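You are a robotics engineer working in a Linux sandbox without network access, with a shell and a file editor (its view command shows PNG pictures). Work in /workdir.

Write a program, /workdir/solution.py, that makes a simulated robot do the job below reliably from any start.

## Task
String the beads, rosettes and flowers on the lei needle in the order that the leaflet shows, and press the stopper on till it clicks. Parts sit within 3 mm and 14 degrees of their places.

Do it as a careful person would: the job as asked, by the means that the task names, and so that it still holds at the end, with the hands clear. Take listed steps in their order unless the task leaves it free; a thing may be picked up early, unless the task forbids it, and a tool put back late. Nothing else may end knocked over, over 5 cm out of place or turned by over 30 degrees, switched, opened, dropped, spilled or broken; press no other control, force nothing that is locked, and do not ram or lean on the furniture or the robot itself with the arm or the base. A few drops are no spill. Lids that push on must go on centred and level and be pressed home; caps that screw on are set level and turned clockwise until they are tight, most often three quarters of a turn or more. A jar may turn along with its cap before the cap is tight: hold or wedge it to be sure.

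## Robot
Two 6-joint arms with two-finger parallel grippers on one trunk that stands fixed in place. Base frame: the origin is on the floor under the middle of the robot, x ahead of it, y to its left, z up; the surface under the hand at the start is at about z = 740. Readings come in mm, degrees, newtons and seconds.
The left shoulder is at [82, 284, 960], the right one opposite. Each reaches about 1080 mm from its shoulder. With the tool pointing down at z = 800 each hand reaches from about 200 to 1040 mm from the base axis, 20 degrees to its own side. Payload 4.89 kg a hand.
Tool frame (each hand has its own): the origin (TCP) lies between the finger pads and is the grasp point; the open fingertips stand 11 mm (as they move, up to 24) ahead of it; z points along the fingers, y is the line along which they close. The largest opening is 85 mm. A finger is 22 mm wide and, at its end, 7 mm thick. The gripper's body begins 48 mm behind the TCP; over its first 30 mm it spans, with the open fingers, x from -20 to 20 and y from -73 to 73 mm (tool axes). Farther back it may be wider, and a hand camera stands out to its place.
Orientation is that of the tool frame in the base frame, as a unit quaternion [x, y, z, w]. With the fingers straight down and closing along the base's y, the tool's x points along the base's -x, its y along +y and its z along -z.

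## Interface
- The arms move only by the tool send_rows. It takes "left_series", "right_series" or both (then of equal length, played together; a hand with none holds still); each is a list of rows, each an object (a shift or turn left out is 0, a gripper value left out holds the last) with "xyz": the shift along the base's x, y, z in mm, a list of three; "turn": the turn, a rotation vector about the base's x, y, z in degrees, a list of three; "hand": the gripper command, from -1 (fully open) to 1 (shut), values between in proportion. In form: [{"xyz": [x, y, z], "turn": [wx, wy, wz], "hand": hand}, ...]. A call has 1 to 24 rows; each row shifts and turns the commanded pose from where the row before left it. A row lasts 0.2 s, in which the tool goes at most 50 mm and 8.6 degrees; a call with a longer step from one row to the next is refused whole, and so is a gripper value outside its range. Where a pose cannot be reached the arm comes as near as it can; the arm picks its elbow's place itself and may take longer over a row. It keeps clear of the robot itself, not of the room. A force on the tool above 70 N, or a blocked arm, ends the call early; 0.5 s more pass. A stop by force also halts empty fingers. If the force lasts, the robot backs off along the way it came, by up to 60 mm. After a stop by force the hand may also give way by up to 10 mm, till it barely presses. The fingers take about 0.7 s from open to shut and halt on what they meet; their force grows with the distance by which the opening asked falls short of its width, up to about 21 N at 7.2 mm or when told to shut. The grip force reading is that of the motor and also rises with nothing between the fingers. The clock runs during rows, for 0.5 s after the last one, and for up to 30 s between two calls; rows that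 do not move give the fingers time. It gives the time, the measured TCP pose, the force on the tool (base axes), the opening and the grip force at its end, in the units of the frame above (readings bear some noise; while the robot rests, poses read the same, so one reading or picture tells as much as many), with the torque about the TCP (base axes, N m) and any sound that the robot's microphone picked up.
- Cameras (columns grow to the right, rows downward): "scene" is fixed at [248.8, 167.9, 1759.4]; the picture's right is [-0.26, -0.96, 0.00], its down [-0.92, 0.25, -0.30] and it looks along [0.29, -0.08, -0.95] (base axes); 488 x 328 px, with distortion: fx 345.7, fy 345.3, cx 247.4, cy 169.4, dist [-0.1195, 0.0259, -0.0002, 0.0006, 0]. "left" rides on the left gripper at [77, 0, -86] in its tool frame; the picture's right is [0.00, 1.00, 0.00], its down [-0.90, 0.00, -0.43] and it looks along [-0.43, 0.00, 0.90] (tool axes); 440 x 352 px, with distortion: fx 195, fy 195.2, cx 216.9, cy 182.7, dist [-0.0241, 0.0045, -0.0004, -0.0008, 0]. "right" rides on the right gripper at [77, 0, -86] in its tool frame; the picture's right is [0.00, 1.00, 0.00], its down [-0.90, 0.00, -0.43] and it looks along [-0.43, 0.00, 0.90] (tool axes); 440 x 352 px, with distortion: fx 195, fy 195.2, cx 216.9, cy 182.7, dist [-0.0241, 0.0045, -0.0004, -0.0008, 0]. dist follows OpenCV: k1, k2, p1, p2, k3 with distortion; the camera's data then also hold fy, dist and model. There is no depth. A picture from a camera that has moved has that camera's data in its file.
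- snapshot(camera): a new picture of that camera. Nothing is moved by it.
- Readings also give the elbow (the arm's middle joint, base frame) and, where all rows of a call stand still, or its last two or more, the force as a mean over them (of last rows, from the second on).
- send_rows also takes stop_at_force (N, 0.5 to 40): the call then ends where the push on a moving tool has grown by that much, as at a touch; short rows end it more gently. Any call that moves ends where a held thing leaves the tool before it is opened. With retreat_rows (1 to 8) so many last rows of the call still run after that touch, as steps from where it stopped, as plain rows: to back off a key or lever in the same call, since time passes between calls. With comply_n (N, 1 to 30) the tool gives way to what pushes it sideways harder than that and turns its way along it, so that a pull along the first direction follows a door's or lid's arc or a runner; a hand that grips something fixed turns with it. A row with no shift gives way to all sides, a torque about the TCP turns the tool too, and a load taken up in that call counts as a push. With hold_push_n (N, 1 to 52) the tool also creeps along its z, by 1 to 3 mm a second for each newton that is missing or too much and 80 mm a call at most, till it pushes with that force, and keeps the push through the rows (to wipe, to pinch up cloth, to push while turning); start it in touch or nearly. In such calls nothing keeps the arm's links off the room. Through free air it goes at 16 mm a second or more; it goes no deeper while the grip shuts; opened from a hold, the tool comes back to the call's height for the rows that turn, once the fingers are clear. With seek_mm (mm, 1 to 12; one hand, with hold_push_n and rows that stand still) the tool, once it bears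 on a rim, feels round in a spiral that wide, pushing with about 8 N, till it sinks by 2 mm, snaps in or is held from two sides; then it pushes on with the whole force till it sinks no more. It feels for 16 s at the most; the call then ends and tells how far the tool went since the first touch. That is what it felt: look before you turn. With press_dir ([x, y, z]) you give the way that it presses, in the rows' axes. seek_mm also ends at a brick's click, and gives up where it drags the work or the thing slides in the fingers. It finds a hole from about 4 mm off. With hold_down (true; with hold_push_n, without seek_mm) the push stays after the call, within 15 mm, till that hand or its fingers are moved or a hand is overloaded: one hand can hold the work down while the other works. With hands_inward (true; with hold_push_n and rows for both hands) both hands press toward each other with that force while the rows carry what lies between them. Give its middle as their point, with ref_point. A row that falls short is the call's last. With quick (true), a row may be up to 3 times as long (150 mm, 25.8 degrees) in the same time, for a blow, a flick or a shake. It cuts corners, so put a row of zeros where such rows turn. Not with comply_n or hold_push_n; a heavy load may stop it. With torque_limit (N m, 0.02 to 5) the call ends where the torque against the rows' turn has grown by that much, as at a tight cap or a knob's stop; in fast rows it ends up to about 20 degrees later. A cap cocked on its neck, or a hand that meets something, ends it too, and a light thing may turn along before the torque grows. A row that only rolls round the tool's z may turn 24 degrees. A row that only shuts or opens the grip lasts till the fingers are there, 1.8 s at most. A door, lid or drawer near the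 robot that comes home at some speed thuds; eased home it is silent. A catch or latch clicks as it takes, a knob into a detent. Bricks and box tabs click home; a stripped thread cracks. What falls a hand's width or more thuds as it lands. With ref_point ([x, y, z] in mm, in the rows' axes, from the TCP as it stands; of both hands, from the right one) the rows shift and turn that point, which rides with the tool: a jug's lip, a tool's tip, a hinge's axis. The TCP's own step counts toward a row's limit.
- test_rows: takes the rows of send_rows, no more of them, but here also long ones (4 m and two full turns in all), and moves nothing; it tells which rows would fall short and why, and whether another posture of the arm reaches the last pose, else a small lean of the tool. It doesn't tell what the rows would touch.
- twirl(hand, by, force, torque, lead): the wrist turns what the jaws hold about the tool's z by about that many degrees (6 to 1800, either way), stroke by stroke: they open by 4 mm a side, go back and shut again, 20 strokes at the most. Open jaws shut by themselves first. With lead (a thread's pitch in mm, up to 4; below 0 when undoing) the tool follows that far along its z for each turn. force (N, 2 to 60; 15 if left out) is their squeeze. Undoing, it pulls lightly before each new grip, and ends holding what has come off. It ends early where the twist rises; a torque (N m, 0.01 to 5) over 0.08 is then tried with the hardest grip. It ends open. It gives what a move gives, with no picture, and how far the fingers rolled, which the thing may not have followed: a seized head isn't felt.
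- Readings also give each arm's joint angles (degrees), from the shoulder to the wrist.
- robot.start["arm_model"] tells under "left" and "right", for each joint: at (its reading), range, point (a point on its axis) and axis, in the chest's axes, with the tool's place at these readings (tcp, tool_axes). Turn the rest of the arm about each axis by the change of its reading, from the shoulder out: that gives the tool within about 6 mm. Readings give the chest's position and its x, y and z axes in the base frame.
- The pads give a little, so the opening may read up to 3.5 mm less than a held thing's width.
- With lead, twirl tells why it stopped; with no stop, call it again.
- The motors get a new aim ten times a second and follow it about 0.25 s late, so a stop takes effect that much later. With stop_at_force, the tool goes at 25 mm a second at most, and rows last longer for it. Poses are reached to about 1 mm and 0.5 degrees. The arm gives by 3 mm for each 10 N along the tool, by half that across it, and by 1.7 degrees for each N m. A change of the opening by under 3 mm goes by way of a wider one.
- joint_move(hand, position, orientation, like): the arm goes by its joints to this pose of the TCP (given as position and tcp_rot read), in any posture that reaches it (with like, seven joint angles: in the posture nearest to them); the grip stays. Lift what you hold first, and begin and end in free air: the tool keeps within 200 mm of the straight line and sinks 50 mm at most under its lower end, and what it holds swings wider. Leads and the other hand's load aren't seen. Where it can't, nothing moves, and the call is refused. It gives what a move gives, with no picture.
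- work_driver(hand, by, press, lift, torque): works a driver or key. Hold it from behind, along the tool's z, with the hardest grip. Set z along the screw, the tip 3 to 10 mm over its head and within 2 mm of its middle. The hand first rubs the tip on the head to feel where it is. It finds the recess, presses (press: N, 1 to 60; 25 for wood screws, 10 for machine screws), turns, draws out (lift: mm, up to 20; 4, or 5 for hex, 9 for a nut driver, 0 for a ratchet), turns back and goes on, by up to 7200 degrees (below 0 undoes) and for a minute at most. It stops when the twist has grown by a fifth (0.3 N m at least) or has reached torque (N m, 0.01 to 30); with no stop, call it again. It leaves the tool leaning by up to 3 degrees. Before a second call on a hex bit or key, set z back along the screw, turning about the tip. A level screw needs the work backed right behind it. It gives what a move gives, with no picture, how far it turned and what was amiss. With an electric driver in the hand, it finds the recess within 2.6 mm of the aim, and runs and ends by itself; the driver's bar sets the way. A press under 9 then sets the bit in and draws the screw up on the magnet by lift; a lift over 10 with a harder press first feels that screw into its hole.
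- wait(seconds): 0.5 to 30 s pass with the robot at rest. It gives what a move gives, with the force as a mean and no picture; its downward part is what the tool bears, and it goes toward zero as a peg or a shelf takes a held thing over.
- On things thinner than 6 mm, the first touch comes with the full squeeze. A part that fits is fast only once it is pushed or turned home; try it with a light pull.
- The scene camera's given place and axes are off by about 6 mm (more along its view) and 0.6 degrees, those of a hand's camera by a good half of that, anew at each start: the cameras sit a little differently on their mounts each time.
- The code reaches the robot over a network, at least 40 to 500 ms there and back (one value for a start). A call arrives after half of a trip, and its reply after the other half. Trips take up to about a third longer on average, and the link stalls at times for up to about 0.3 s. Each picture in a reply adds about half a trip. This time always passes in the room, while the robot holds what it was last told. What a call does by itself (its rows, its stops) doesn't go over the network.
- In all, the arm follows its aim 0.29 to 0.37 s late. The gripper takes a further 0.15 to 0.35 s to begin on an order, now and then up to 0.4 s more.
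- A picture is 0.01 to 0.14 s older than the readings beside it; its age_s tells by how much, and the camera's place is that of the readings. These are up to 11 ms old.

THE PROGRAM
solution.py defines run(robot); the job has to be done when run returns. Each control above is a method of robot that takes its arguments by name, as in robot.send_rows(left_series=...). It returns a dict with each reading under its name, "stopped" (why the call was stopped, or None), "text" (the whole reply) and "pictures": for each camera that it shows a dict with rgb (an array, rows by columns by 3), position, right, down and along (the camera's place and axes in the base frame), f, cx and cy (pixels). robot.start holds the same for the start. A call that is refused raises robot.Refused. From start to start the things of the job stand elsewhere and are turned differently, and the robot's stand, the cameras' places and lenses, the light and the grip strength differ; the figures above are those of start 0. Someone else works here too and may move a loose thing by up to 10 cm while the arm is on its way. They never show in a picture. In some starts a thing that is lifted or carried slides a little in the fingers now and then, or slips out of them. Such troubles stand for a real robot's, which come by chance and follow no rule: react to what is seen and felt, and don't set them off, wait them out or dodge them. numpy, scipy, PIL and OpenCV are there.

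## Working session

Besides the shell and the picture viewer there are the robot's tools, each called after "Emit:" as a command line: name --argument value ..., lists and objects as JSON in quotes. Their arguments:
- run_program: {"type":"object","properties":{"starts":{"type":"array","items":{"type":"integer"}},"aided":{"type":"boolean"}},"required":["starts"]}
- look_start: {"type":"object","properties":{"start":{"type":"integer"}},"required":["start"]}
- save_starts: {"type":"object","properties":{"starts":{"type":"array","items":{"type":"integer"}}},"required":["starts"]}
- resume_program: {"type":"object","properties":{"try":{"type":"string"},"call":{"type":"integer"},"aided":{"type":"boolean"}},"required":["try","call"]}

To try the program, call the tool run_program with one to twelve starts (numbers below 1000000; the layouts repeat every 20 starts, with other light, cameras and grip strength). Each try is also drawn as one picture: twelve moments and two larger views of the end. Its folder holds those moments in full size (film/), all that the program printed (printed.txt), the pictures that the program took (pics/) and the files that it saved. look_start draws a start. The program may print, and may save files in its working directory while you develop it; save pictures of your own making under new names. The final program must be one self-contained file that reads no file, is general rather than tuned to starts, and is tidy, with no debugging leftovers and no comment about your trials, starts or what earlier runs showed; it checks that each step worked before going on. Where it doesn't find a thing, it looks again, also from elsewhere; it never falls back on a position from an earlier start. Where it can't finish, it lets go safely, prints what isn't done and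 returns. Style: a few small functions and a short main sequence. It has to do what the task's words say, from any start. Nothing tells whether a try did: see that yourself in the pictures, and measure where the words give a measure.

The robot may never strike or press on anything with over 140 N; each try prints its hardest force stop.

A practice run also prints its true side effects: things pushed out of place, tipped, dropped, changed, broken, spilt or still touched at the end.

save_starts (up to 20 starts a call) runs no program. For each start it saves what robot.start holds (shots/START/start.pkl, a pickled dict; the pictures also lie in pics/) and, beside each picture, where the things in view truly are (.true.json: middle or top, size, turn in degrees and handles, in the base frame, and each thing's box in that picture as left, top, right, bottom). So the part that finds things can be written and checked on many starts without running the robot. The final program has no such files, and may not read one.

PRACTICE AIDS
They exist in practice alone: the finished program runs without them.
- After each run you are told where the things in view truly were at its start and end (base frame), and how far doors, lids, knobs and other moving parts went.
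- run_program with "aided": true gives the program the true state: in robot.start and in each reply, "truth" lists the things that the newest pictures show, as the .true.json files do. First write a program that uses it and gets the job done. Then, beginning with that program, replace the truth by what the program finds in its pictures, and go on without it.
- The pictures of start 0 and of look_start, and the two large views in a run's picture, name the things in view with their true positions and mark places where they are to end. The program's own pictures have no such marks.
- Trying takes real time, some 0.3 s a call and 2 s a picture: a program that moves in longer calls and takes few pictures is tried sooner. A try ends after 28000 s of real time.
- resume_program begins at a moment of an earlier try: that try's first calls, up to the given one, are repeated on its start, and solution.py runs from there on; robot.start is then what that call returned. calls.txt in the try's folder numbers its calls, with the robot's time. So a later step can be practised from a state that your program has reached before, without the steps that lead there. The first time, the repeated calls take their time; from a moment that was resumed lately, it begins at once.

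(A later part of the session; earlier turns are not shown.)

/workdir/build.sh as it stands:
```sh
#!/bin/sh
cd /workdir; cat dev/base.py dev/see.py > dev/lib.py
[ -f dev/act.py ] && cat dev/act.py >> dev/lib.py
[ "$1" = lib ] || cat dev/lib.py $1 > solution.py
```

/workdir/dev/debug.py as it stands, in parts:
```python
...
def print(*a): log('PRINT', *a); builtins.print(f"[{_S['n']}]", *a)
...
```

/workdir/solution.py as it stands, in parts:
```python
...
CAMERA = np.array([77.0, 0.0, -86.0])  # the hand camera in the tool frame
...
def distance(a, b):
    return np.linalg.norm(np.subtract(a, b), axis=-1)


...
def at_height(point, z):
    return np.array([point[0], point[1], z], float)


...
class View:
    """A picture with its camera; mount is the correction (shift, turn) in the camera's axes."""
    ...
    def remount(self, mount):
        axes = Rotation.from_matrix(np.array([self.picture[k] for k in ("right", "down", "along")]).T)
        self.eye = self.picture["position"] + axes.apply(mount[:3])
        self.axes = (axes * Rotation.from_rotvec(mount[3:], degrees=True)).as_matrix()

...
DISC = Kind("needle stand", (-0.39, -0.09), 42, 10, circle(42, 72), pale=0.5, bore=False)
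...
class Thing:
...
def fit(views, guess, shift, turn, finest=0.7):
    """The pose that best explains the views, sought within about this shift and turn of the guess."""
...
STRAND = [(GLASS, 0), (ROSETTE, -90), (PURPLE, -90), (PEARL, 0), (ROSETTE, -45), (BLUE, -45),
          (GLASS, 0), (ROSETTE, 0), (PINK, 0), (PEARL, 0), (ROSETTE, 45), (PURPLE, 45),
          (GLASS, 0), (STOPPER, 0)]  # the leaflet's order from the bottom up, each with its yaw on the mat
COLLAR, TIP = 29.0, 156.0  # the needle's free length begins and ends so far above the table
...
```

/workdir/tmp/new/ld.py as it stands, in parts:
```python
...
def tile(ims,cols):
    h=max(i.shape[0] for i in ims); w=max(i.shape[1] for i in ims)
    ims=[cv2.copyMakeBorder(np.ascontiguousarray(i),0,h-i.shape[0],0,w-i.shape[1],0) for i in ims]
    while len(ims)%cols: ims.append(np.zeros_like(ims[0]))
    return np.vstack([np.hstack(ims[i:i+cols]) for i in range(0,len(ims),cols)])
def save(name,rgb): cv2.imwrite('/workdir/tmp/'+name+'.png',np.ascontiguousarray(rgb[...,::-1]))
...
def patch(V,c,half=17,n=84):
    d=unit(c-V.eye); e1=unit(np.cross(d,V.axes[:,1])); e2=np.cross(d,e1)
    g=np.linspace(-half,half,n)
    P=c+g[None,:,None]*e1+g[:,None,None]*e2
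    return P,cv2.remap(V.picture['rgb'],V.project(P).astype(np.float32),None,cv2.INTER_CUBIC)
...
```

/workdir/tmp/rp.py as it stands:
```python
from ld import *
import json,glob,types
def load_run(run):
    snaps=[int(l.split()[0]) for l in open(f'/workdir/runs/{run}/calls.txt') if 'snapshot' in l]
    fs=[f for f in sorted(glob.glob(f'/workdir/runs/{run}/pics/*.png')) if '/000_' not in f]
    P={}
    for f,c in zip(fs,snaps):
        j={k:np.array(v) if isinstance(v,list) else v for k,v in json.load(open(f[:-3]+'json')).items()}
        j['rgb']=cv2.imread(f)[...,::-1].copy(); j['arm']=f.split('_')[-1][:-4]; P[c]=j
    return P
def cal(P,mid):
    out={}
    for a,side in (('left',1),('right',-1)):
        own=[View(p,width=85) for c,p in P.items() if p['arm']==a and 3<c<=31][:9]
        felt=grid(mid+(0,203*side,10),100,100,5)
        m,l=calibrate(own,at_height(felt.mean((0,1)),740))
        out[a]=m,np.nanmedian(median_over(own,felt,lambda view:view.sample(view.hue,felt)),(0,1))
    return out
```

Emit:
run_program --starts '[68,53,57,49]' --aided true

```text
start 68: the program ran to its end; ended at 1015 s after 618 calls; force stops 0; side effects: none; picture: runs/027_start68/film.png
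truly, at the start (base frame, mm): glass bead middle [777.0, 168.0, 750.0], turned 60.0 degrees; ribbon rosette middle [720.0, 298.0, 762.0], turned -73.0 degrees; lei flower middle [620.0, -161.0, 761.0], turned -56.0 degrees; pearl bead middle [530.0, -200.0, 747.0], turned -85.0 degrees; ribbon rosette middle [720.0, 390.0, 762.0], turned -22.0 degrees; lei flower middle [720.0, -76.0, 761.0], turned -5.0 degrees; glass bead middle [576.0, 132.0, 750.0], turned 112.0 degrees; ribbon rosette middle [620.0, 299.0, 762.0], turned 29.0 degrees; lei flower middle [620.0, -76.0, 761.0], turned 46.0 degrees; pearl bead middle [788.0, -119.0, 757.0], turned 167.0 degrees; ribbon rosette middle [620.0, 391.0, 762.0], turned 80.0 degrees; lei flower middle [720.0, -161.0, 761.0], turned 97.0 degrees; glass bead middle [835.0, 318.0, 748.0], turned 57.0 degrees; needle stopper middle [740.0, 142.0, 753.0], turned 69.0 degrees; strand rosette board middle [670.0, 313.0, 751.0], turned -90.0 degrees; strand petal board middle [670.0, -93.0, 751.0], turned -90.0 degrees
truly, at the end (base frame, mm): ribbon rosette middle [661.0, 113.0, 860.0], turned 46.0 degrees; lei flower middle [661.0, 113.0, 865.0], turned -45.0 degrees; ribbon rosette middle [661.0, 113.0, 835.0], turned 0.0 degrees; lei flower middle [661.0, 113.0, 816.0], turned -44.0 degrees; glass bead middle [661.0, 113.0, 875.0], turned 121.0 degrees; ribbon rosette middle [661.0, 113.0, 810.0], turned -44.0 degrees; lei flower middle [661.0, 112.0, 841.0], turned 1.0 degrees; ribbon rosette middle [661.0, 113.0, 786.0], turned -90.0 degrees; lei flower middle [661.0, 113.0, 791.0], turned 90.0 degrees; needle stopper middle [661.0, 112.0, 895.0], turned 87.0 degrees; strand rosette board middle [670.0, 313.0,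 751.0], turned -90.0 degrees; lei needle stand middle [661.0, 112.0, 820.0], turned -90.0 degrees; strand cutting mat middle [671.0, 111.0, 741.0], turned -90.0 degrees; strand petal board middle [670.0, -93.0, 751.0], turned -90.0 degrees
[185] Trying again: the purple flower lay 17 degrees off its place.
[346] Trying again: the blue flower lay 13 degrees off its place.
[458] Trying again: the pink flower lay 12 degrees off its place.
[578] Trying again: the purple flower lay 14 degrees off its place.

start 53: the program ran to its end; ended at 1035 s after 602 calls; force stops 0; side effects: none; picture: runs/027_start53/film.png
truly, at the start (base frame, mm): glass bead middle [868.0, 43.0, 757.0], turned 178.0 degrees; ribbon rosette middle [820.0, 148.0, 762.0], turned -73.0 degrees; lei flower middle [720.0, -311.0, 761.0], turned -56.0 degrees; pearl bead middle [883.0, -41.0, 750.0], turned 121.0 degrees; ribbon rosette middle [820.0, 240.0, 762.0], turned -22.0 degrees; lei flower middle [820.0, -226.0, 761.0], turned -5.0 degrees; glass bead middle [871.0, 317.0, 747.0], turned -71.0 degrees; ribbon rosette middle [720.0, 148.0, 762.0], turned 29.0 degrees; lei flower middle [720.0, -226.0, 761.0], turned 46.0 degrees; pearl bead middle [688.0, -405.0, 747.0], turned 33.0 degrees; ribbon rosette middle [720.0, 240.0, 762.0], turned 80.0 degrees; lei flower middle [820.0, -311.0, 761.0], turned 97.0 degrees; glass bead middle [624.0, 238.0, 747.0], turned -123.0 degrees; needle stopper middle [652.0, -313.0, 760.0], turned 70.0 degrees; strand rosette board middle [770.0, 163.0, 751.0], turned -90.0 degrees; strand petal board middle [770.0, -243.0, 751.0], turned -90.0 degrees
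truly, at the end (base frame, mm): glass bead middle [760.0, -42.0, 875.0], turned 157.0 degrees; ribbon rosette middle [760.0, -43.0, 835.0], turned 0.0 degrees; lei flower middle [760.0, -42.0, 791.0], turned 0.0 degrees; ribbon rosette middle [760.0, -42.0, 860.0], turned 44.0 degrees; lei flower middle [760.0, -42.0, 816.0], turned -45.0 degrees; ribbon rosette middle [760.0, -42.0, 810.0], turned -45.0 degrees; lei flower middle [760.0, -42.0, 841.0], turned 92.0 degrees; ribbon rosette middle [760.0, -42.0, 786.0], turned -90.0 degrees; lei flower middle [759.0, -42.0, 865.0], turned 134.0 degrees; needle stopper middle [760.0, -42.0, 895.0], turned 74.0 degrees; strand petal board middle [770.0, -243.0, 751.0], turned -90.0 degrees; strand rosette board middle [769.0, 163.0, 751.0], turned -90.0 degrees; lei needle stand middle [760.0, -42.0, 820.0], turned -90.0 degrees; strand cutting mat middle [770.0, -41.0, 741.0], turned -90.0 degrees
[178] Trying again: the purple flower lay 15 degrees off its place.
[296] Trying again: the blue flower lay 17 degrees off its place.
[380] Trying again: the pearl bead has moved.
[447] Trying again: the pink flower lay 9 degrees off its place.
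[566] Trying again: the purple flower lay 14 degrees off its place.

start 57: the program ran to its end; ended at 976 s after 607 calls; force stops 0; side effects: none; picture: runs/027_start57/film.png
truly, at the start (base frame, mm): glass bead middle [422.0, 244.0, 747.0], turned 119.0 degrees; ribbon rosette middle [620.0, 198.0, 762.0], turned -73.0 degrees; lei flower middle [520.0, -261.0, 761.0], turned -56.0 degrees; pearl bead middle [690.0, -303.0, 757.0], turned -85.0 degrees; ribbon rosette middle [620.0, 290.0, 762.0], turned -22.0 degrees; lei flower middle [620.0, -176.0, 761.0], turned -5.0 degrees; glass bead middle [565.0, 372.0, 747.0], turned 88.0 degrees; ribbon rosette middle [520.0, 199.0, 762.0], turned 29.0 degrees; lei flower middle [520.0, -176.0, 761.0], turned 46.0 degrees; pearl bead middle [659.0, -31.0, 750.0], turned -86.0 degrees; ribbon rosette middle [520.0, 291.0, 762.0], turned 80.0 degrees; lei flower middle [620.0, -261.0, 761.0], turned 97.0 degrees; glass bead middle [664.0, 27.0, 750.0], turned -1.0 degrees; needle stopper middle [670.0, -214.0, 760.0], turned 58.0 degrees; strand petal board middle [570.0, -193.0, 751.0], turned -90.0 degrees; strand rosette board middle [570.0, 213.0, 751.0], turned -90.0 degrees
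truly, at the end (base frame, mm): ribbon rosette middle [561.0, 11.0, 860.0], turned 46.0 degrees; lei flower middle [562.0, 11.0, 791.0], turned -93.0 degrees; pearl bead middle [561.0, 11.0, 850.0], turned -74.0 degrees; ribbon rosette middle [561.0, 11.0, 835.0], turned 0.0 degrees; lei flower middle [561.0, 11.0, 816.0], turned -46.0 degrees; ribbon rosette middle [562.0, 11.0, 810.0], turned -47.0 degrees; lei flower middle [561.0, 11.0, 841.0], turned 0.0 degrees; ribbon rosette middle [562.0, 11.0, 786.0], turned -93.0 degrees; lei flower middle [561.0, 11.0, 865.0], turned 135.0 degrees; glass bead middle [561.0, 11.0, 875.0], turned 29.0 degrees; needle stopper middle [562.0, 11.0, 895.0], turned 64.0 degrees; strand rosette board middle [570.0, 213.0, 751.0], turned -90.0 degrees; strand petal board middle [570.0, -193.0, 751.0], turned -90.0 degrees
[145] Trying again: the pearl bead has moved.
[214] Trying again: the purple flower lay 16 degrees off its place.
[333] Trying again: the blue flower lay 15 degrees off its place.
[438] Trying again: the pink flower lay 8 degrees off its place.
[572] Trying again: the purple flower lay 11 degrees off its place.

start 49: the program ran to its end; ended at 928 s after 598 calls; force stops 0; side effects: none; picture: runs/027_start49/film.png
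truly, at the start (base frame, mm): glass bead middle [506.0, -191.0, 747.0], turned 10.0 degrees; ribbon rosette middle [720.0, 98.0, 762.0], turned -73.0 degrees; lei flower middle [620.0, -361.0, 761.0], turned -56.0 degrees; pearl bead middle [676.0, -448.0, 747.0], turned -111.0 degrees; ribbon rosette middle [720.0, 190.0, 762.0], turned -22.0 degrees; lei flower middle [720.0, -276.0, 761.0], turned -5.0 degrees; glass bead middle [507.0, 40.0, 747.0], turned 38.0 degrees; ribbon rosette middle [620.0, 99.0, 762.0], turned 29.0 degrees; lei flower middle [620.0, -276.0, 761.0], turned 46.0 degrees; pearl bead middle [533.0, -267.0, 747.0], turned 125.0 degrees; ribbon rosette middle [620.0, 191.0, 762.0], turned 80.0 degrees; lei flower middle [720.0, -361.0, 761.0], turned 97.0 degrees; glass bead middle [741.0, -93.0, 750.0], turned -105.0 degrees; needle stopper middle [575.0, -157.0, 752.0], turned -160.0 degrees; strand petal board middle [670.0, -293.0, 751.0], turned -90.0 degrees; strand rosette board middle [670.0, 113.0, 751.0], turned -90.0 degrees
truly, at the end (base frame, mm): ribbon rosette middle [661.0, -90.0, 810.0], turned -44.0 degrees; lei flower middle [660.0, -90.0, 791.0], turned 0.0 degrees; ribbon rosette middle [661.0, -90.0, 786.0], turned -90.0 degrees; lei flower middle [660.0, -90.0, 816.0], turned -44.0 degrees; ribbon rosette middle [660.0, -90.0, 860.0], turned 46.0 degrees; lei flower middle [660.0, -90.0, 841.0], turned 90.0 degrees; pearl bead middle [660.0, -90.0, 850.0], turned 135.0 degrees; ribbon rosette middle [660.0, -90.0, 835.0], turned 0.0 degrees; lei flower middle [660.0, -90.0, 865.0], turned 134.0 degrees; glass bead middle [660.0, -89.0, 875.0], turned -78.0 degrees; needle stopper middle [660.0, -90.0, 895.0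], turned -66.0 degrees; strand petal board middle [670.0, -293.0, 751.0], turned -90.0 degrees; strand rosette board middle [670.0, 113.0, 751.0], turned -90.0 degrees; lei needle stand middle [660.0, -90.0, 820.0], turned -90.0 degrees; strand cutting mat middle [670.0, -90.0, 741.0], turned -90.0 degrees
[164] Trying again: the purple flower lay 18 degrees off its place.
[276] Trying again: the blue flower lay 13 degrees off its place.
[359] Trying again: the pearl bead is not where it was.
[425] Trying again: the pink flower lay 11 degrees off its place.
[535] Trying again: the purple flower lay 13 degrees off its place.
```

```bash
cd /workdir; ./build.sh; awk 'length>120' solution.py; grep -n -E 'practice|INJECT|pickle|open\(' solution.py; cp solution.py tmp/final_v9.py; cp dev/act.py tmp/act_v9.py; cp dev/base.py tmp/base_v9.py; python -c "import solution"; tail -22 solution.py
```

```text
        except Trouble as trouble:
            print(f"Trying again: {trouble}.")
    return step(*arguments, tries - 1)


def run(robot):
    bench = Bench(robot)
    try:
        persist(3, bench.first_look)
        for kind, yaw in STRAND:
            persist(8, add_to_strand, bench, kind, yaw)
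            bench.strung.append(kind)
            if kind is not STOPPER:
                persist(4, straighten, bench)
        persist(3, press_home, bench)
    except (Trouble, robot.Refused) as trouble:
        print(f"Not done: {trouble}; {len(bench.strung)} of {len(STRAND)} parts are on the needle.")
    try:
        if bench.stand:
            persist(3, lambda attempt: clear_hands(bench))
    except (Trouble, robot.Refused) as trouble:
        print(f"The hands are not parked: {trouble}.")
```

Emit:
run_program --starts '[70,71,72,73,74,75,76,77,78,79]'

```text
start 70: the program ran to its end; ended at 981 s after 591 calls; force stops 0; side effects: none; picture: runs/028_start70/film.png
truly, at the start (base frame, mm): glass bead middle [469.0, 135.0, 747.0], turned 92.0 degrees; ribbon rosette middle [670.0, 148.0, 762.0], turned -73.0 degrees; lei flower middle [570.0, -310.0, 761.0], turned -56.0 degrees; pearl bead middle [636.0, -116.0, 757.0], turned 121.0 degrees; ribbon rosette middle [670.0, 240.0, 762.0], turned -22.0 degrees; lei flower middle [670.0, -225.0, 761.0], turned -5.0 degrees; glass bead middle [653.0, 309.0, 747.0], turned -71.0 degrees; ribbon rosette middle [570.0, 149.0, 762.0], turned 29.0 degrees; lei flower middle [570.0, -225.0, 761.0], turned 46.0 degrees; pearl bead middle [482.0, -4.0, 747.0], turned 44.0 degrees; ribbon rosette middle [570.0, 241.0, 762.0], turned 80.0 degrees; lei flower middle [670.0, -310.0, 761.0], turned 97.0 degrees; glass bead middle [518.0, 308.0, 747.0], turned 54.0 degrees; needle stopper middle [477.0, -345.0, 750.0], turned -144.0 degrees; strand rosette board middle [620.0, 163.0, 751.0], turned -90.0 degrees; strand petal board middle [620.0, -243.0, 751.0], turned -90.0 degrees
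truly, at the end (base frame, mm): ribbon rosette middle [612.0, -37.0, 835.0], turned 6.0 degrees; lei flower middle [612.0, -36.0, 791.0], turned 1.0 degrees; ribbon rosette middle [613.0, -37.0, 860.0], turned 45.0 degrees; lei flower middle [612.0, -37.0, 816.0], turned -44.0 degrees; ribbon rosette middle [612.0, -36.0, 786.0], turned -89.0 degrees; lei flower middle [612.0, -37.0, 841.0], turned 92.0 degrees; pearl bead middle [612.0, -37.0, 850.0], turned 38.0 degrees; ribbon rosette middle [612.0, -36.0, 810.0], turned -48.0 degrees; lei flower middle [612.0, -37.0, 865.0], turned 135.0 degrees; glass bead middle [612.0, -36.0, 875.0], turned 152.0 degrees; needle stopper middle [612.0, -37.0, 895.0], turned -142.0 degrees; strand petal board middle [620.0, -243.0, 751.0], turned -90.0 degrees; strand rosette board middle [621.0, 164.0, 751.0], turned -90.0 degrees; lei needle stand middle [612.0, -37.0, 820.0], turned -90.0 degrees; strand cutting mat middle [621.0, -38.0, 741.0], turned -90.0 degrees
Trying again: the rosette has slipped out of the fingers.

start 71: the program ran to its end; ended at 1111 s after 560 calls; force stops 0; side effects: none; picture: runs/028_start71/film.png
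truly, at the start (base frame, mm): glass bead middle [845.0, 77.0, 749.0], turned 120.0 degrees; ribbon rosette middle [770.0, 199.0, 762.0], turned -73.0 degrees; lei flower middle [670.0, -261.0, 761.0], turned -56.0 degrees; pearl bead middle [753.0, -359.0, 747.0], turned 52.0 degrees; ribbon rosette middle [770.0, 291.0, 762.0], turned -22.0 degrees; lei flower middle [770.0, -176.0, 761.0], turned -5.0 degrees; glass bead middle [798.0, 68.0, 750.0], turned 164.0 degrees; ribbon rosette middle [670.0, 199.0, 762.0], turned 29.0 degrees; lei flower middle [670.0, -176.0, 761.0], turned 46.0 degrees; pearl bead middle [819.0, 12.0, 750.0], turned 126.0 degrees; ribbon rosette middle [670.0, 291.0, 762.0], turned 80.0 degrees; lei flower middle [770.0, -261.0, 761.0], turned 97.0 degrees; glass bead middle [559.0, 77.0, 747.0], turned 103.0 degrees; needle stopper middle [561.0, -43.0, 750.0], turned 36.0 degrees; strand petal board middle [720.0, -193.0, 751.0], turned -90.0 degrees; strand rosette board middle [720.0, 213.0, 751.0], turned -90.0 degrees
truly, at the end (base frame, mm): glass bead middle [709.0, 8.0, 825.0], turned -84.0 degrees; ribbon rosette middle [709.0, 7.0, 860.0], turned 42.0 degrees; lei flower middle [709.0, 8.0, 791.0], turned -1.0 degrees; pearl bead middle [710.0, 7.0, 850.0], turned 57.0 degrees; ribbon rosette middle [709.0, 7.0, 835.0], turned -2.0 degrees; lei flower middle [710.0, 7.0, 816.0], turned -45.0 degrees; glass bead middle [709.0, 8.0, 875.0], turned 70.0 degrees; ribbon rosette middle [710.0, 7.0, 810.0], turned -45.0 degrees; lei flower middle [709.0, 7.0, 841.0], turned 88.0 degrees; pearl bead middle [709.0, 7.0, 801.0], turned 164.0 degrees; ribbon rosette middle [710.0, 7.0, 786.0], turned -91.0 degrees; lei flower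 middle [710.0, 7.0, 865.0], turned 134.0 degrees; needle stopper middle [710.0, 8.0, 895.0], turned 38.0 degrees; strand rosette board middle [719.0, 213.0, 751.0], turned -90.0 degrees; strand petal board middle [720.0, -193.0, 751.0], turned -90.0 degrees
Trying again: the glass bead has moved.

start 72: the program ran to its end; ended at 860 s after 545 calls; force stops 0; side effects: none; picture: runs/028_start72/film.png
truly, at the start (base frame, mm): glass bead middle [773.0, -3.0, 750.0], turned 174.0 degrees; ribbon rosette middle [720.0, 149.0, 762.0], turned -73.0 degrees; lei flower middle [620.0, -310.0, 761.0], turned -56.0 degrees; pearl bead middle [572.0, -92.0, 750.0], turned -135.0 degrees; ribbon rosette middle [720.0, 241.0, 762.0], turned -22.0 degrees; lei flower middle [720.0, -225.0, 761.0], turned -5.0 degrees; glass bead middle [804.0, 128.0, 749.0], turned -158.0 degrees; ribbon rosette middle [620.0, 149.0, 762.0], turned 29.0 degrees; lei flower middle [620.0, -225.0, 761.0], turned 46.0 degrees; pearl bead middle [787.0, -278.0, 757.0], turned 50.0 degrees; ribbon rosette middle [620.0, 241.0, 762.0], turned 80.0 degrees; lei flower middle [720.0, -310.0, 761.0], turned 97.0 degrees; glass bead middle [719.0, 332.0, 747.0], turned 31.0 degrees; needle stopper middle [784.0, -317.0, 760.0], turned 78.0 degrees; strand petal board middle [670.0, -243.0, 751.0], turned -90.0 degrees; strand rosette board middle [670.0, 163.0, 751.0], turned -90.0 degrees
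truly, at the end (base frame, mm): glass bead middle [660.0, -38.0, 875.0], turned -163.0 degrees; ribbon rosette middle [660.0, -37.0, 860.0], turned 46.0 degrees; lei flower middle [660.0, -37.0, 791.0], turned 0.0 degrees; ribbon rosette middle [660.0, -37.0, 810.0], turned -44.0 degrees; lei flower middle [660.0, -38.0, 816.0], turned -46.0 degrees; ribbon rosette middle [659.0, -38.0, 835.0], turned 0.0 degrees; lei flower middle [660.0, -38.0, 841.0], turned 90.0 degrees; pearl bead middle [659.0, -38.0, 850.0], turned 55.0 degrees; ribbon rosette middle [660.0, -37.0, 786.0], turned -90.0 degrees; lei flower middle [660.0, -38.0, 865.0], turned 135.0 degrees; needle stopper middle [660.0, -38.0, 895.0], turned 82.0 degrees; strand petal board middle [670.0, -243.0, 751.0], turned -90.0 degrees; strand rosette board middle [670.0, 164.0, 751.0], turned -90.0 degrees; lei needle stand middle [660.0, -38.0, 820.0], turned -90.0 degrees; strand cutting mat middle [670.0, -39.0, 741.0], turned -90.0 degrees

start 73: the program ran to its end; ended at 933 s after 511 calls; force stops 0; side effects: none; picture: runs/028_start73/film.png
truly, at the start (base frame, mm): glass bead middle [868.0, 43.0, 757.0], turned 178.0 degrees; ribbon rosette middle [820.0, 148.0, 762.0], turned -73.0 degrees; lei flower middle [720.0, -311.0, 761.0], turned -56.0 degrees; pearl bead middle [883.0, -41.0, 750.0], turned 121.0 degrees; ribbon rosette middle [820.0, 240.0, 762.0], turned -22.0 degrees; lei flower middle [820.0, -226.0, 761.0], turned -5.0 degrees; glass bead middle [871.0, 317.0, 747.0], turned -71.0 degrees; ribbon rosette middle [720.0, 148.0, 762.0], turned 29.0 degrees; lei flower middle [720.0, -226.0, 761.0], turned 46.0 degrees; pearl bead middle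 [688.0, -405.0, 747.0], turned 33.0 degrees; ribbon rosette middle [720.0, 240.0, 762.0], turned 80.0 degrees; lei flower middle [820.0, -311.0, 761.0], turned 97.0 degrees; glass bead middle [624.0, 238.0, 747.0], turned -123.0 degrees; needle stopper middle [652.0, -313.0, 760.0], turned 70.0 degrees; strand petal board middle [770.0, -243.0, 751.0], turned -90.0 degrees; strand rosette board middle [770.0, 163.0, 751.0], turned -90.0 degrees
truly, at the end (base frame, mm): glass bead middle [761.0, -43.0, 875.0], turned -169.0 degrees; ribbon rosette middle [760.0, -42.0, 860.0], turned 45.0 degrees; lei flower middle [760.0, -43.0, 791.0], turned 1.0 degrees; ribbon rosette middle [760.0, -43.0, 835.0], turned 0.0 degrees; lei flower middle [760.0, -42.0, 816.0], turned -45.0 degrees; ribbon rosette middle [760.0, -43.0, 810.0], turned -45.0 degrees; lei flower middle [761.0, -43.0, 841.0], turned 90.0 degrees; ribbon rosette middle [760.0, -43.0, 786.0], turned -89.0 degrees; lei flower middle [760.0, -42.0, 865.0], turned 135.0 degrees; needle stopper middle [760.0, -43.0, 895.0], turned 75.0 degrees; strand petal board middle [770.0, -243.0, 751.0], turned -90.0 degrees; strand rosette board middle [771.0, 162.0, 751.0], turned -90.0 degrees; lei needle stand middle [760.0, -43.0, 820.0], turned -90.0 degrees; strand cutting mat middle [770.0, -41.0, 741.0], turned -90.0 degrees

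start 74: the program ran to its end; ended at 832 s after 558 calls; force stops 0; side effects: none; picture: runs/028_start74/film.png
truly, at the start (base frame, mm): glass bead middle [734.0, 125.0, 757.0], turned 96.0 degrees; ribbon rosette middle [670.0, 148.0, 762.0], turned -73.0 degrees; lei flower middle [570.0, -310.0, 761.0], turned -56.0 degrees; pearl bead middle [737.0, -236.0, 757.0], turned -70.0 degrees; ribbon rosette middle [670.0, 240.0, 762.0], turned -22.0 degrees; lei flower middle [670.0, -225.0, 761.0], turned -5.0 degrees; glass bead middle [485.0, 76.0, 747.0], turned -74.0 degrees; ribbon rosette middle [570.0, 148.0, 762.0], turned 29.0 degrees; lei flower middle [570.0, -225.0, 761.0], turned 46.0 degrees; pearl bead middle [480.0, -243.0, 747.0], turned 5.0 degrees; ribbon rosette middle [570.0, 240.0, 762.0], turned 80.0 degrees; lei flower middle [670.0, -310.0, 761.0], turned 97.0 degrees; glass bead middle [459.0, -87.0, 747.0], turned -178.0 degrees; needle stopper middle [626.0, -392.0, 748.0], turned 8.0 degrees; strand petal board middle [620.0, -243.0, 751.0], turned -90.0 degrees; strand rosette board middle [620.0, 163.0, 751.0], turned -90.0 degrees
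truly, at the end (base frame, mm): glass bead middle [609.0, -40.0, 875.0], turned 92.0 degrees; ribbon rosette middle [609.0, -40.0, 835.0], turned 0.0 degrees; lei flower middle [609.0, -41.0, 791.0], turned -1.0 degrees; pearl bead middle [609.0, -41.0, 801.0], turned -49.0 degrees; ribbon rosette middle [610.0, -41.0, 860.0], turned 45.0 degrees; lei flower middle [609.0, -40.0, 816.0], turned -45.0 degrees; ribbon rosette middle [609.0, -41.0, 786.0], turned -91.0 degrees; lei flower middle [610.0, -41.0, 841.0], turned 90.0 degrees; pearl bead middle [609.0, -40.0, 850.0], turned 21.0 degrees; ribbon rosette middle [609.0, -41.0, 810.0], turned -45.0 degrees; lei flower middle [610.0, -41.0, 865.0], turned 135.0 degrees; glass bead middle [610.0, -40.0, 825.0], turned -172.0 degrees; needle stopper middle [609.0, -40.0, 895.0], turned -105.0 degrees; strand petal board middle [620.0, -243.0, 751.0], turned -90.0 degrees; strand rosette board middle [618.0, 162.0, 751.0], turned -90.0 degrees; lei needle stand middle [609.0, -40.0, 820.0], turned -90.0 degrees

start 75: the program ran to its end; ended at 878 s after 487 calls; force stops 0; side effects: none; picture: runs/028_start75/film.png
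truly, at the start (base frame, mm): glass bead middle [673.0, 334.0, 747.0], turned 60.0 degrees; ribbon rosette middle [770.0, 148.0, 762.0], turned -73.0 degrees; lei flower middle [670.0, -310.0, 761.0], turned -56.0 degrees; pearl bead middle [614.0, 11.0, 750.0], turned -176.0 degrees; ribbon rosette middle [770.0, 240.0, 762.0], turned -22.0 degrees; lei flower middle [770.0, -225.0, 761.0], turned -5.0 degrees; glass bead middle [598.0, 147.0, 757.0], turned 28.0 degrees; ribbon rosette middle [670.0, 148.0, 762.0], turned 29.0 degrees; lei flower middle [670.0, -225.0, 761.0], turned 46.0 degrees; pearl bead middle [636.0, -167.0, 757.0], turned -61.0 degrees; ribbon rosette middle [670.0, 241.0, 762.0], turned 80.0 degrees; lei flower middle [770.0, -310.0, 761.0], turned 97.0 degrees; glass bead middle [567.0, -50.0, 747.0], turned 25.0 degrees; needle stopper middle [567.0, -117.0, 750.0], turned 147.0 degrees; strand petal board middle [720.0, -243.0, 751.0], turned -90.0 degrees; strand rosette board middle [720.0, 163.0, 751.0], turned -90.0 degrees
truly, at the end (base frame, mm): ribbon rosette middle [710.0, -39.0, 860.0], turned 45.0 degrees; lei flower middle [710.0, -40.0, 791.0], turned 2.0 degrees; ribbon rosette middle [710.0, -40.0, 811.0], turned -43.0 degrees; lei flower middle [710.0, -40.0, 816.0], turned -43.0 degrees; glass bead middle [710.0, -40.0, 875.0], turned 17.0 degrees; ribbon rosette middle [710.0, -40.0, 835.0], turned 0.0 degrees; lei flower middle [710.0, -40.0, 841.0], turned 90.0 degrees; ribbon rosette middle [710.0, -40.0, 786.0], turned -88.0 degrees; lei flower middle [710.0, -40.0, 865.0], turned 135.0 degrees; needle stopper middle [710.0, -40.0, 895.0], turned 153.0 degrees; strand petal board middle [720.0, -243.0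, 751.0], turned -90.0 degrees; strand rosette board middle [720.0, 164.0, 751.0], turned -90.0 degrees; lei needle stand middle [710.0, -40.0, 820.0], turned -90.0 degrees; strand cutting mat middle [720.0, -40.0, 741.0], turned -90.0 degrees

start 76: the program ran to its end; ended at 1139 s after 627 calls; force stops 0; side effects: none; picture: runs/028_start76/film.png
truly, at the start (base frame, mm): glass bead middle [570.0, 258.0, 747.0], turned -160.0 degrees; ribbon rosette middle [770.0, 249.0, 762.0], turned -73.0 degrees; lei flower middle [670.0, -211.0, 761.0], turned -56.0 degrees; pearl bead middle [826.0, 89.0, 750.0], turned 131.0 degrees; ribbon rosette middle [770.0, 341.0, 762.0], turned -22.0 degrees; lei flower middle [770.0, -126.0, 761.0], turned -5.0 degrees; glass bead middle [615.0, 381.0, 757.0], turned 36.0 degrees; ribbon rosette middle [670.0, 249.0, 762.0], turned 29.0 degrees; lei flower middle [670.0, -126.0, 761.0], turned 46.0 degrees; pearl bead middle [566.0, -177.0, 747.0], turned 156.0 degrees; ribbon rosette middle [670.0, 341.0, 762.0], turned 80.0 degrees; lei flower middle [770.0, -211.0, 761.0], turned 97.0 degrees; glass bead middle [837.0, 276.0, 757.0], turned 149.0 degrees; needle stopper middle [868.0, -91.0, 748.0], turned 54.0 degrees; strand petal board middle [720.0, -143.0, 751.0], turned -90.0 degrees; lei needle stand middle [710.0, 60.0, 820.0], turned -90.0 degrees
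truly, at the end (base frame, mm): glass bead middle [711.0, 54.0, 776.0], turned -169.0 degrees; ribbon rosette middle [711.0, 55.0, 835.0], turned 3.0 degrees; lei flower middle [711.0, 55.0, 865.0], turned -46.0 degrees; pearl bead middle [711.0, 55.0, 801.0], turned 167.0 degrees; ribbon rosette middle [711.0, 55.0, 860.0], turned 48.0 degrees; lei flower middle [711.0, 56.0, 816.0], turned -45.0 degrees; glass bead middle [710.0, 55.0, 875.0], turned 20.0 degrees; ribbon rosette middle [711.0, 55.0, 811.0], turned -44.0 degrees; lei flower middle [711.0, 56.0, 841.0], turned 92.0 degrees; pearl bead middle [711.0, 55.0, 850.0], turned 162.0 degrees; ribbon rosette middle [711.0, 55.0, 786.0], turned -91.0 degrees; lei flower middle [711.0, 55.0, 791.0], turned -172.0 degrees; glass bead middle [711.0, 55.0, 825.0], turned 153.0 degrees; needle stopper middle [711.0, 55.0, 895.0], turned 160.0 degrees; strand rosette board middle [720.0, 263.0, 751.0], turned -90.0 degrees; strand petal board middle [720.0, -143.0, 751.0], turned -90.0 degrees
Trying again: the rosette has slipped out of the fingers.

start 77: the program ran to its end; ended at 1081 s after 530 calls; force stops 0; side effects: none; picture: runs/028_start77/film.png
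truly, at the start (base frame, mm): glass bead middle [422.0, 244.0, 747.0], turned 119.0 degrees; ribbon rosette middle [620.0, 198.0, 762.0], turned -73.0 degrees; lei flower middle [520.0, -261.0, 761.0], turned -56.0 degrees; pearl bead middle [690.0, -303.0, 757.0], turned -85.0 degrees; ribbon rosette middle [620.0, 290.0, 762.0], turned -22.0 degrees; lei flower middle [620.0, -176.0, 761.0], turned -5.0 degrees; glass bead middle [565.0, 372.0, 747.0], turned 88.0 degrees; ribbon rosette middle [520.0, 199.0, 762.0], turned 29.0 degrees; lei flower middle [520.0, -176.0, 761.0], turned 46.0 degrees; pearl bead middle [659.0, -31.0, 750.0], turned -86.0 degrees; ribbon rosette middle [520.0, 291.0, 762.0], turned 80.0 degrees; lei flower middle [620.0, -261.0, 761.0], turned 97.0 degrees; glass bead middle [664.0, 27.0, 750.0], turned -1.0 degrees; needle stopper middle [670.0, -214.0, 760.0], turned 58.0 degrees; strand petal board middle [570.0, -193.0, 751.0], turned -90.0 degrees; strand rosette board middle [570.0, 213.0, 751.0], turned -90.0 degrees
truly, at the end (base frame, mm): ribbon rosette middle [560.0, 11.0, 860.0], turned 45.0 degrees; lei flower middle [561.0, 10.0, 791.0], turned 0.0 degrees; pearl bead middle [560.0, 11.0, 850.0], turned -45.0 degrees; ribbon rosette middle [561.0, 11.0, 835.0], turned -1.0 degrees; lei flower middle [561.0, 11.0, 816.0], turned -45.0 degrees; ribbon rosette middle [561.0, 10.0, 810.0], turned -45.0 degrees; lei flower middle [561.0, 10.0, 841.0], turned 88.0 degrees; ribbon rosette middle [561.0, 10.0, 786.0], turned -90.0 degrees; lei flower middle [561.0, 10.0, 865.0], turned 135.0 degrees; glass bead middle [562.0, 10.0, 875.0], turned 18.0 degrees; needle stopper middle [561.0, 10.0, 895.0], turned 66.0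 degrees; strand rosette board middle [570.0, 214.0, 751.0], turned -90.0 degrees; strand petal board middle [570.0, -194.0, 751.0], turned -90.0 degrees
Trying again: the pearl bead is not where it was.

start 78: the program ran to its end; ended at 913 s after 619 calls; force stops 0; side effects: none; picture: runs/028_start78/film.png
truly, at the start (base frame, mm): glass bead middle [647.0, 27.0, 748.0], turned -68.0 degrees; ribbon rosette middle [770.0, 149.0, 762.0], turned -73.0 degrees; lei flower middle [670.0, -310.0, 761.0], turned -56.0 degrees; pearl bead middle [839.0, -328.0, 757.0], turned -127.0 degrees; ribbon rosette middle [770.0, 241.0, 762.0], turned -22.0 degrees; lei flower middle [770.0, -225.0, 761.0], turned -5.0 degrees; glass bead middle [837.0, 112.0, 757.0], turned -172.0 degrees; ribbon rosette middle [670.0, 149.0, 762.0], turned 29.0 degrees; lei flower middle [670.0, -225.0, 761.0], turned 46.0 degrees; pearl bead middle [567.0, -226.0, 747.0], turned 133.0 degrees; ribbon rosette middle [670.0, 241.0, 762.0], turned 80.0 degrees; lei flower middle [770.0, -310.0, 761.0], turned 97.0 degrees; glass bead middle [786.0, -55.0, 750.0], turned 36.0 degrees; needle stopper middle [601.0, -320.0, 760.0], turned 162.0 degrees; strand rosette board middle [720.0, 163.0, 751.0], turned -90.0 degrees; strand petal board middle [720.0, -243.0, 751.0], turned -90.0 degrees
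truly, at the end (base frame, mm): ribbon rosette middle [711.0, -42.0, 860.0], turned 48.0 degrees; lei flower middle [711.0, -42.0, 791.0], turned 1.0 degrees; ribbon rosette middle [711.0, -42.0, 835.0], turned 1.0 degrees; lei flower middle [711.0, -42.0, 816.0], turned -45.0 degrees; glass bead middle [711.0, -41.0, 875.0], turned -173.0 degrees; ribbon rosette middle [711.0, -42.0, 811.0], turned -45.0 degrees; lei flower middle [711.0, -42.0, 841.0], turned 91.0 degrees; pearl bead middle [711.0, -42.0, 850.0], turned 138.0 degrees; ribbon rosette middle [711.0, -42.0, 786.0], turned -89.0 degrees; lei flower middle [711.0, -42.0, 866.0], turned 136.0 degrees; needle stopper middle [711.0, -42.0, 895.0], turned 165.0 degrees; strand petal board middle [720.0, -244.0, 751.0], turned -90.0 degrees; strand rosette board middle [720.0, 163.0, 751.0], turned -90.0 degrees; lei needle stand middle [711.0, -42.0, 820.0], turned -90.0 degrees; strand cutting mat middle [720.0, -41.0, 741.0], turned -90.0 degrees
Trying again: the purple flower has shifted too far in the fingers.

start 79: the program ran to its end; ended at 866 s after 498 calls; force stops 0; side effects: none; picture: runs/028_start79/film.png
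truly, at the start (base frame, mm): glass bead middle [664.0, 316.0, 757.0], turned -30.0 degrees; ribbon rosette middle [820.0, 198.0, 762.0], turned -73.0 degrees; lei flower middle [720.0, -260.0, 761.0], turned -56.0 degrees; pearl bead middle [662.0, -197.0, 757.0], turned -149.0 degrees; ribbon rosette middle [820.0, 290.0, 762.0], turned -22.0 degrees; lei flower middle [820.0, -175.0, 761.0], turned -5.0 degrees; glass bead middle [824.0, 101.0, 757.0], turned -31.0 degrees; ribbon rosette middle [720.0, 198.0, 762.0], turned 29.0 degrees; lei flower middle [720.0, -175.0, 761.0], turned 46.0 degrees; pearl bead middle [891.0, -39.0, 750.0], turned -31.0 degrees; ribbon rosette middle [720.0, 290.0, 762.0], turned 80.0 degrees; lei flower middle [820.0, -260.0, 761.0], turned 97.0 degrees; glass bead middle [621.0, 138.0, 748.0], turned 139.0 degrees; needle stopper middle [831.0, -126.0, 760.0], turned -19.0 degrees; strand rosette board middle [770.0, 213.0, 751.0], turned -90.0 degrees; strand petal board middle [770.0, -193.0, 751.0], turned -90.0 degrees
truly, at the end (base frame, mm): ribbon rosette middle [760.0, 11.0, 860.0], turned 45.0 degrees; lei flower middle [760.0, 11.0, 865.0], turned -45.0 degrees; ribbon rosette middle [760.0, 11.0, 835.0], turned 0.0 degrees; lei flower middle [760.0, 11.0, 816.0], turned -45.0 degrees; glass bead middle [760.0, 11.0, 875.0], turned -52.0 degrees; ribbon rosette middle [760.0, 11.0, 810.0], turned -45.0 degrees; lei flower middle [760.0, 10.0, 841.0], turned 91.0 degrees; ribbon rosette middle [761.0, 11.0, 786.0], turned -90.0 degrees; lei flower middle [761.0, 11.0, 791.0], turned 179.0 degrees; needle stopper middle [760.0, 11.0, 895.0], turned -60.0 degrees; strand rosette board middle [769.0, 213.0,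 751.0], turned -90.0 degrees; strand petal board middle [770.0, -193.0, 751.0], turned -90.0 degrees
```

```bash
cd /workdir; cmp solution.py tmp/final_v9.py && echo same; cd tmp; cat > chk.py <<'E'
from rp import *
S={70:(610,-40),71:(710,10),72:(660,-40),73:(760,-40),74:(610,-40),75:(710,-40),76:(710,60),77:(560,10),78:(710,-40),79:(760,10)}
rows=[]
for s,xy in S.items():
    P=load_run(f'028_start{s}'); C=cal(P,np.array([xy[0]+10,xy[1],740.])); ims=[]; track=[]
    for c,p in P.items():
        R=np.array([p[k] for k in ('right','down','along')]).T; tool=R@np.array([[0,1,0],[-.9,0,-.43],[-.43,0,.9]]); tcp=p['position']-tool@CAMERA
        if tool[2,2]>-.98 or distance(tcp[:2],xy)>11 or abs(tcp[2]-940)>3.5: continue
        if c+2 in P and c-2 not in P and distance(P[c+2]['position'],p['position'])<3 or (len(ims)==13 and c-4 not in P):
            v=View(p,C[p['arm']][0],30,C[p['arm']][1]); z=740+COLLAR+sum(k.height for k,_ in STRAND[:len(ims)+1])
            ims.append(patch(v,at_height(tcp,z-4),28,96)[1]); st=fit([v],Thing(DISC,at_height(tcp,751)),(5,5,0),(0,0,0)).centre; track.append(f"{c}{p['arm'][0]}({st[0]-xy[0]:.0f},{st[1]-xy[1]:.1f})")
    cv2.putText(ims[0],str(s),(2,14),0,.5,(255,255,0),1); rows+= (ims+[np.zeros_like(ims[0])]*16)[:16]; print(s,len(ims),*track,flush=True)
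save('o',tile(rows,16))
E
python chk.py
```

```text
same
70 12 133l(2,1.3) 165r(0,2.2) 199r(1,2.2) 237l(2,2.1) 272r(1,2.7) 307l(2,3.4) 345l(3,3.2) 377r(2,3.4) 409l(3,3.8) 479l(3,4.3) 510r(2,3.6) 554l(3,3.3)
71 12 96l(-1,-0.8) 126r(0,-1.3) 160l(-1,-1.1) 193l(-1,-1.8) 225r(1,-1.7) 326l(0,-2.1) 357l(-1,-1.2) 393r(0,-2.9) 424r(-0,-2.4) 459l(-1,-2.3) 493r(0,-2.9) 527l(-2,-2.1)
72 12 86l(1,2.0) 117r(-0,1.4) 151r(-0,1.2) 182l(1,2.3) 213r(-0,0.6) 297r(-0,0.9) 327l(1,2.5) 362r(-0,1.0) 395r(-0,1.6) 450l(1,4.2) 480r(-0,1.9) 512r(-1,2.1)
73 12 96l(1,-2.7) 129r(1,-0.3) 163r(1,-0.7) 196l(1,-2.6) 231r(1,-1.5) 265l(1,-3.2) 300l(1,-3.2) 333r(1,-1.9) 366r(0,-1.9) 414l(2,-3.4) 444r(1,-2.7) 475l(1,-3.7)
74 12 98l(-2,-0.7) 138r(-1,0.2) 174r(-0,-0.3) 211l(-2,-0.8) 245r(-0,-0.7) 276r(-0,-0.6) 323l(-3,-0.7) 355r(-0,0.0) 388r(-1,-0.9) 422l(-3,-1.1) 454r(-1,-1.0) 487l(-3,-1.1)
75 12 93l(-1,0.8) 129r(-1,-0.6) 162l(-1,1.3) 191l(-0,1.0) 223r(1,-0.1) 252r(-0,-0.2) 289l(-1,1.2) 324r(-1,-0.8) 357r(-0,-0.5) 390l(-2,0.5) 424r(0,-0.5) 455l(-1,1.0)
76 12 128l(-1,-2.4) 160r(1,-2.6) 190l(-1,-3.6) 248l(-0,-3.8) 280r(1,-3.8) 311l(-1,-4.0) 377l(-0,-5.0) 408r(0,-4.6) 439r(2,-5.7) 470l(-1,-6.2) 504r(0,-5.3) 540l(-1,-6.2)
77 12 107l(-0,0.9) 143r(-0,-0.1) 175r(-0,-0.1) 206l(0,0.3) 238r(0,-0.6) 269l(0,0.3) 305l(-0,0.7) 334r(1,-0.6) 399r(0,-1.1) 435l(1,0.7) 465r(1,-0.6) 497l(1,0.6)
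78 12 94l(-1,-0.3) 127r(1,-0.6) 162r(1,-0.9) 192l(0,-1.1) 229r(1,-1.4) 264r(1,-1.4) 300l(-1,-0.8) 341r(0,-2.0) 373r(1,-2.4) 407l(-1,-1.9) 543r(2,-2.1) 577l(0,-1.2)
79 12 122l(-1,1.6) 153r(-1,0.5) 186r(-1,0.3) 215l(-1,1.3) 248r(-0,0.6) 282l(-1,2.1) 315l(-1,2.0) 346r(-1,0.5) 374r(0,0.9) 405l(-1,2.1) 435r(0,0.2) 466l(-2,2.3)
```

View /workdir/tmp/o.png

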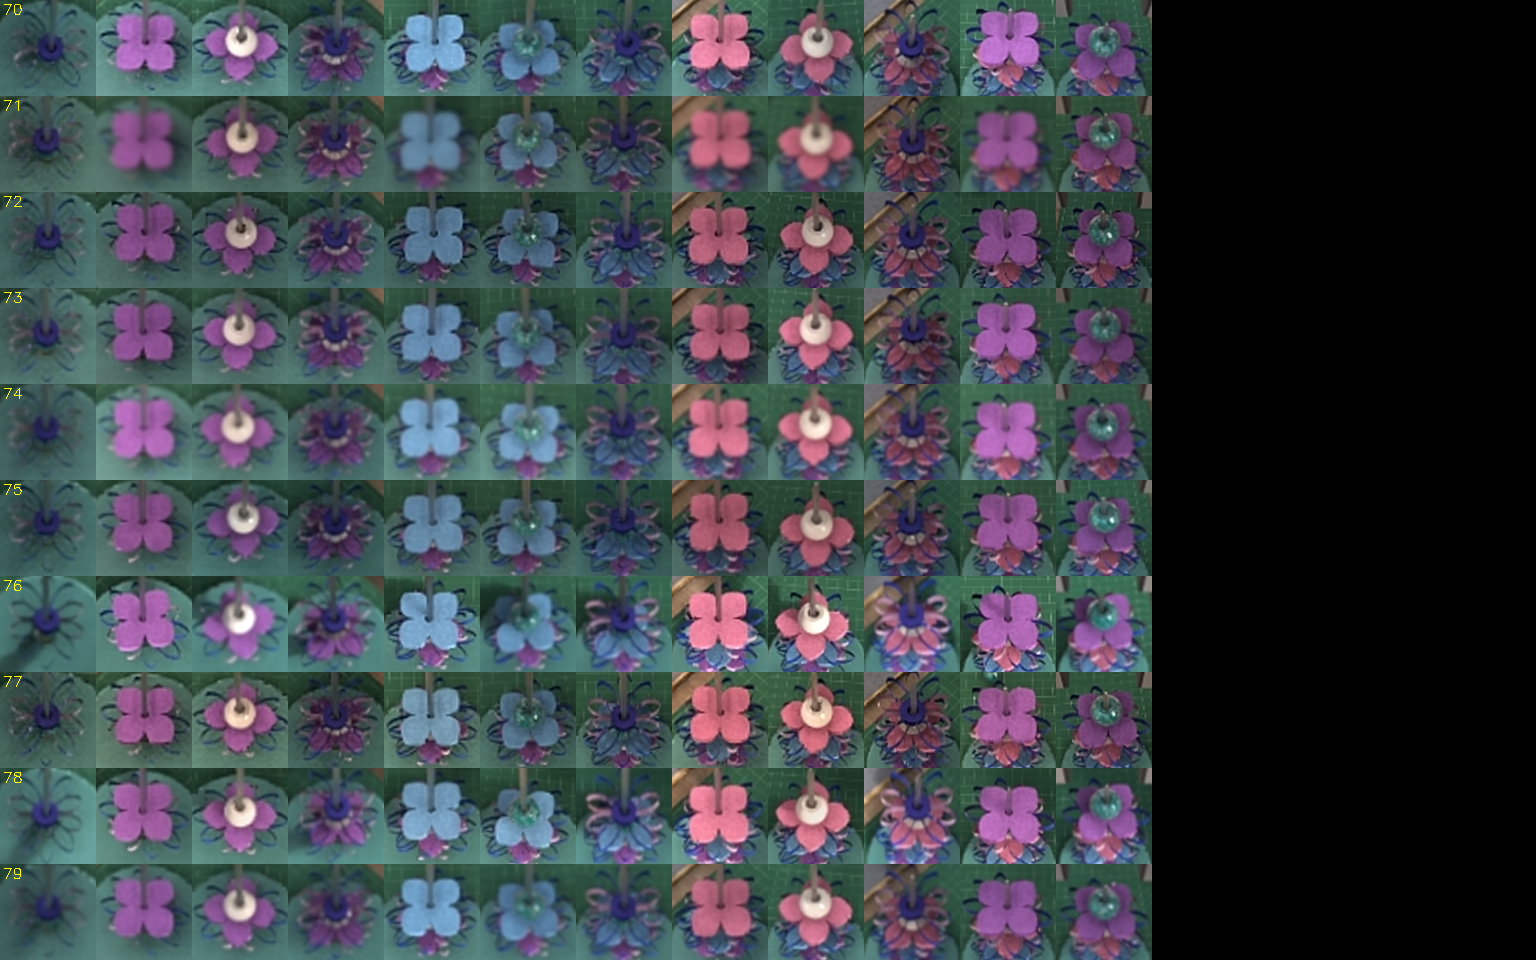

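```bash
cd /workdir; cmp solution.py tmp/final_v9.py && echo same
```

```text
same
```

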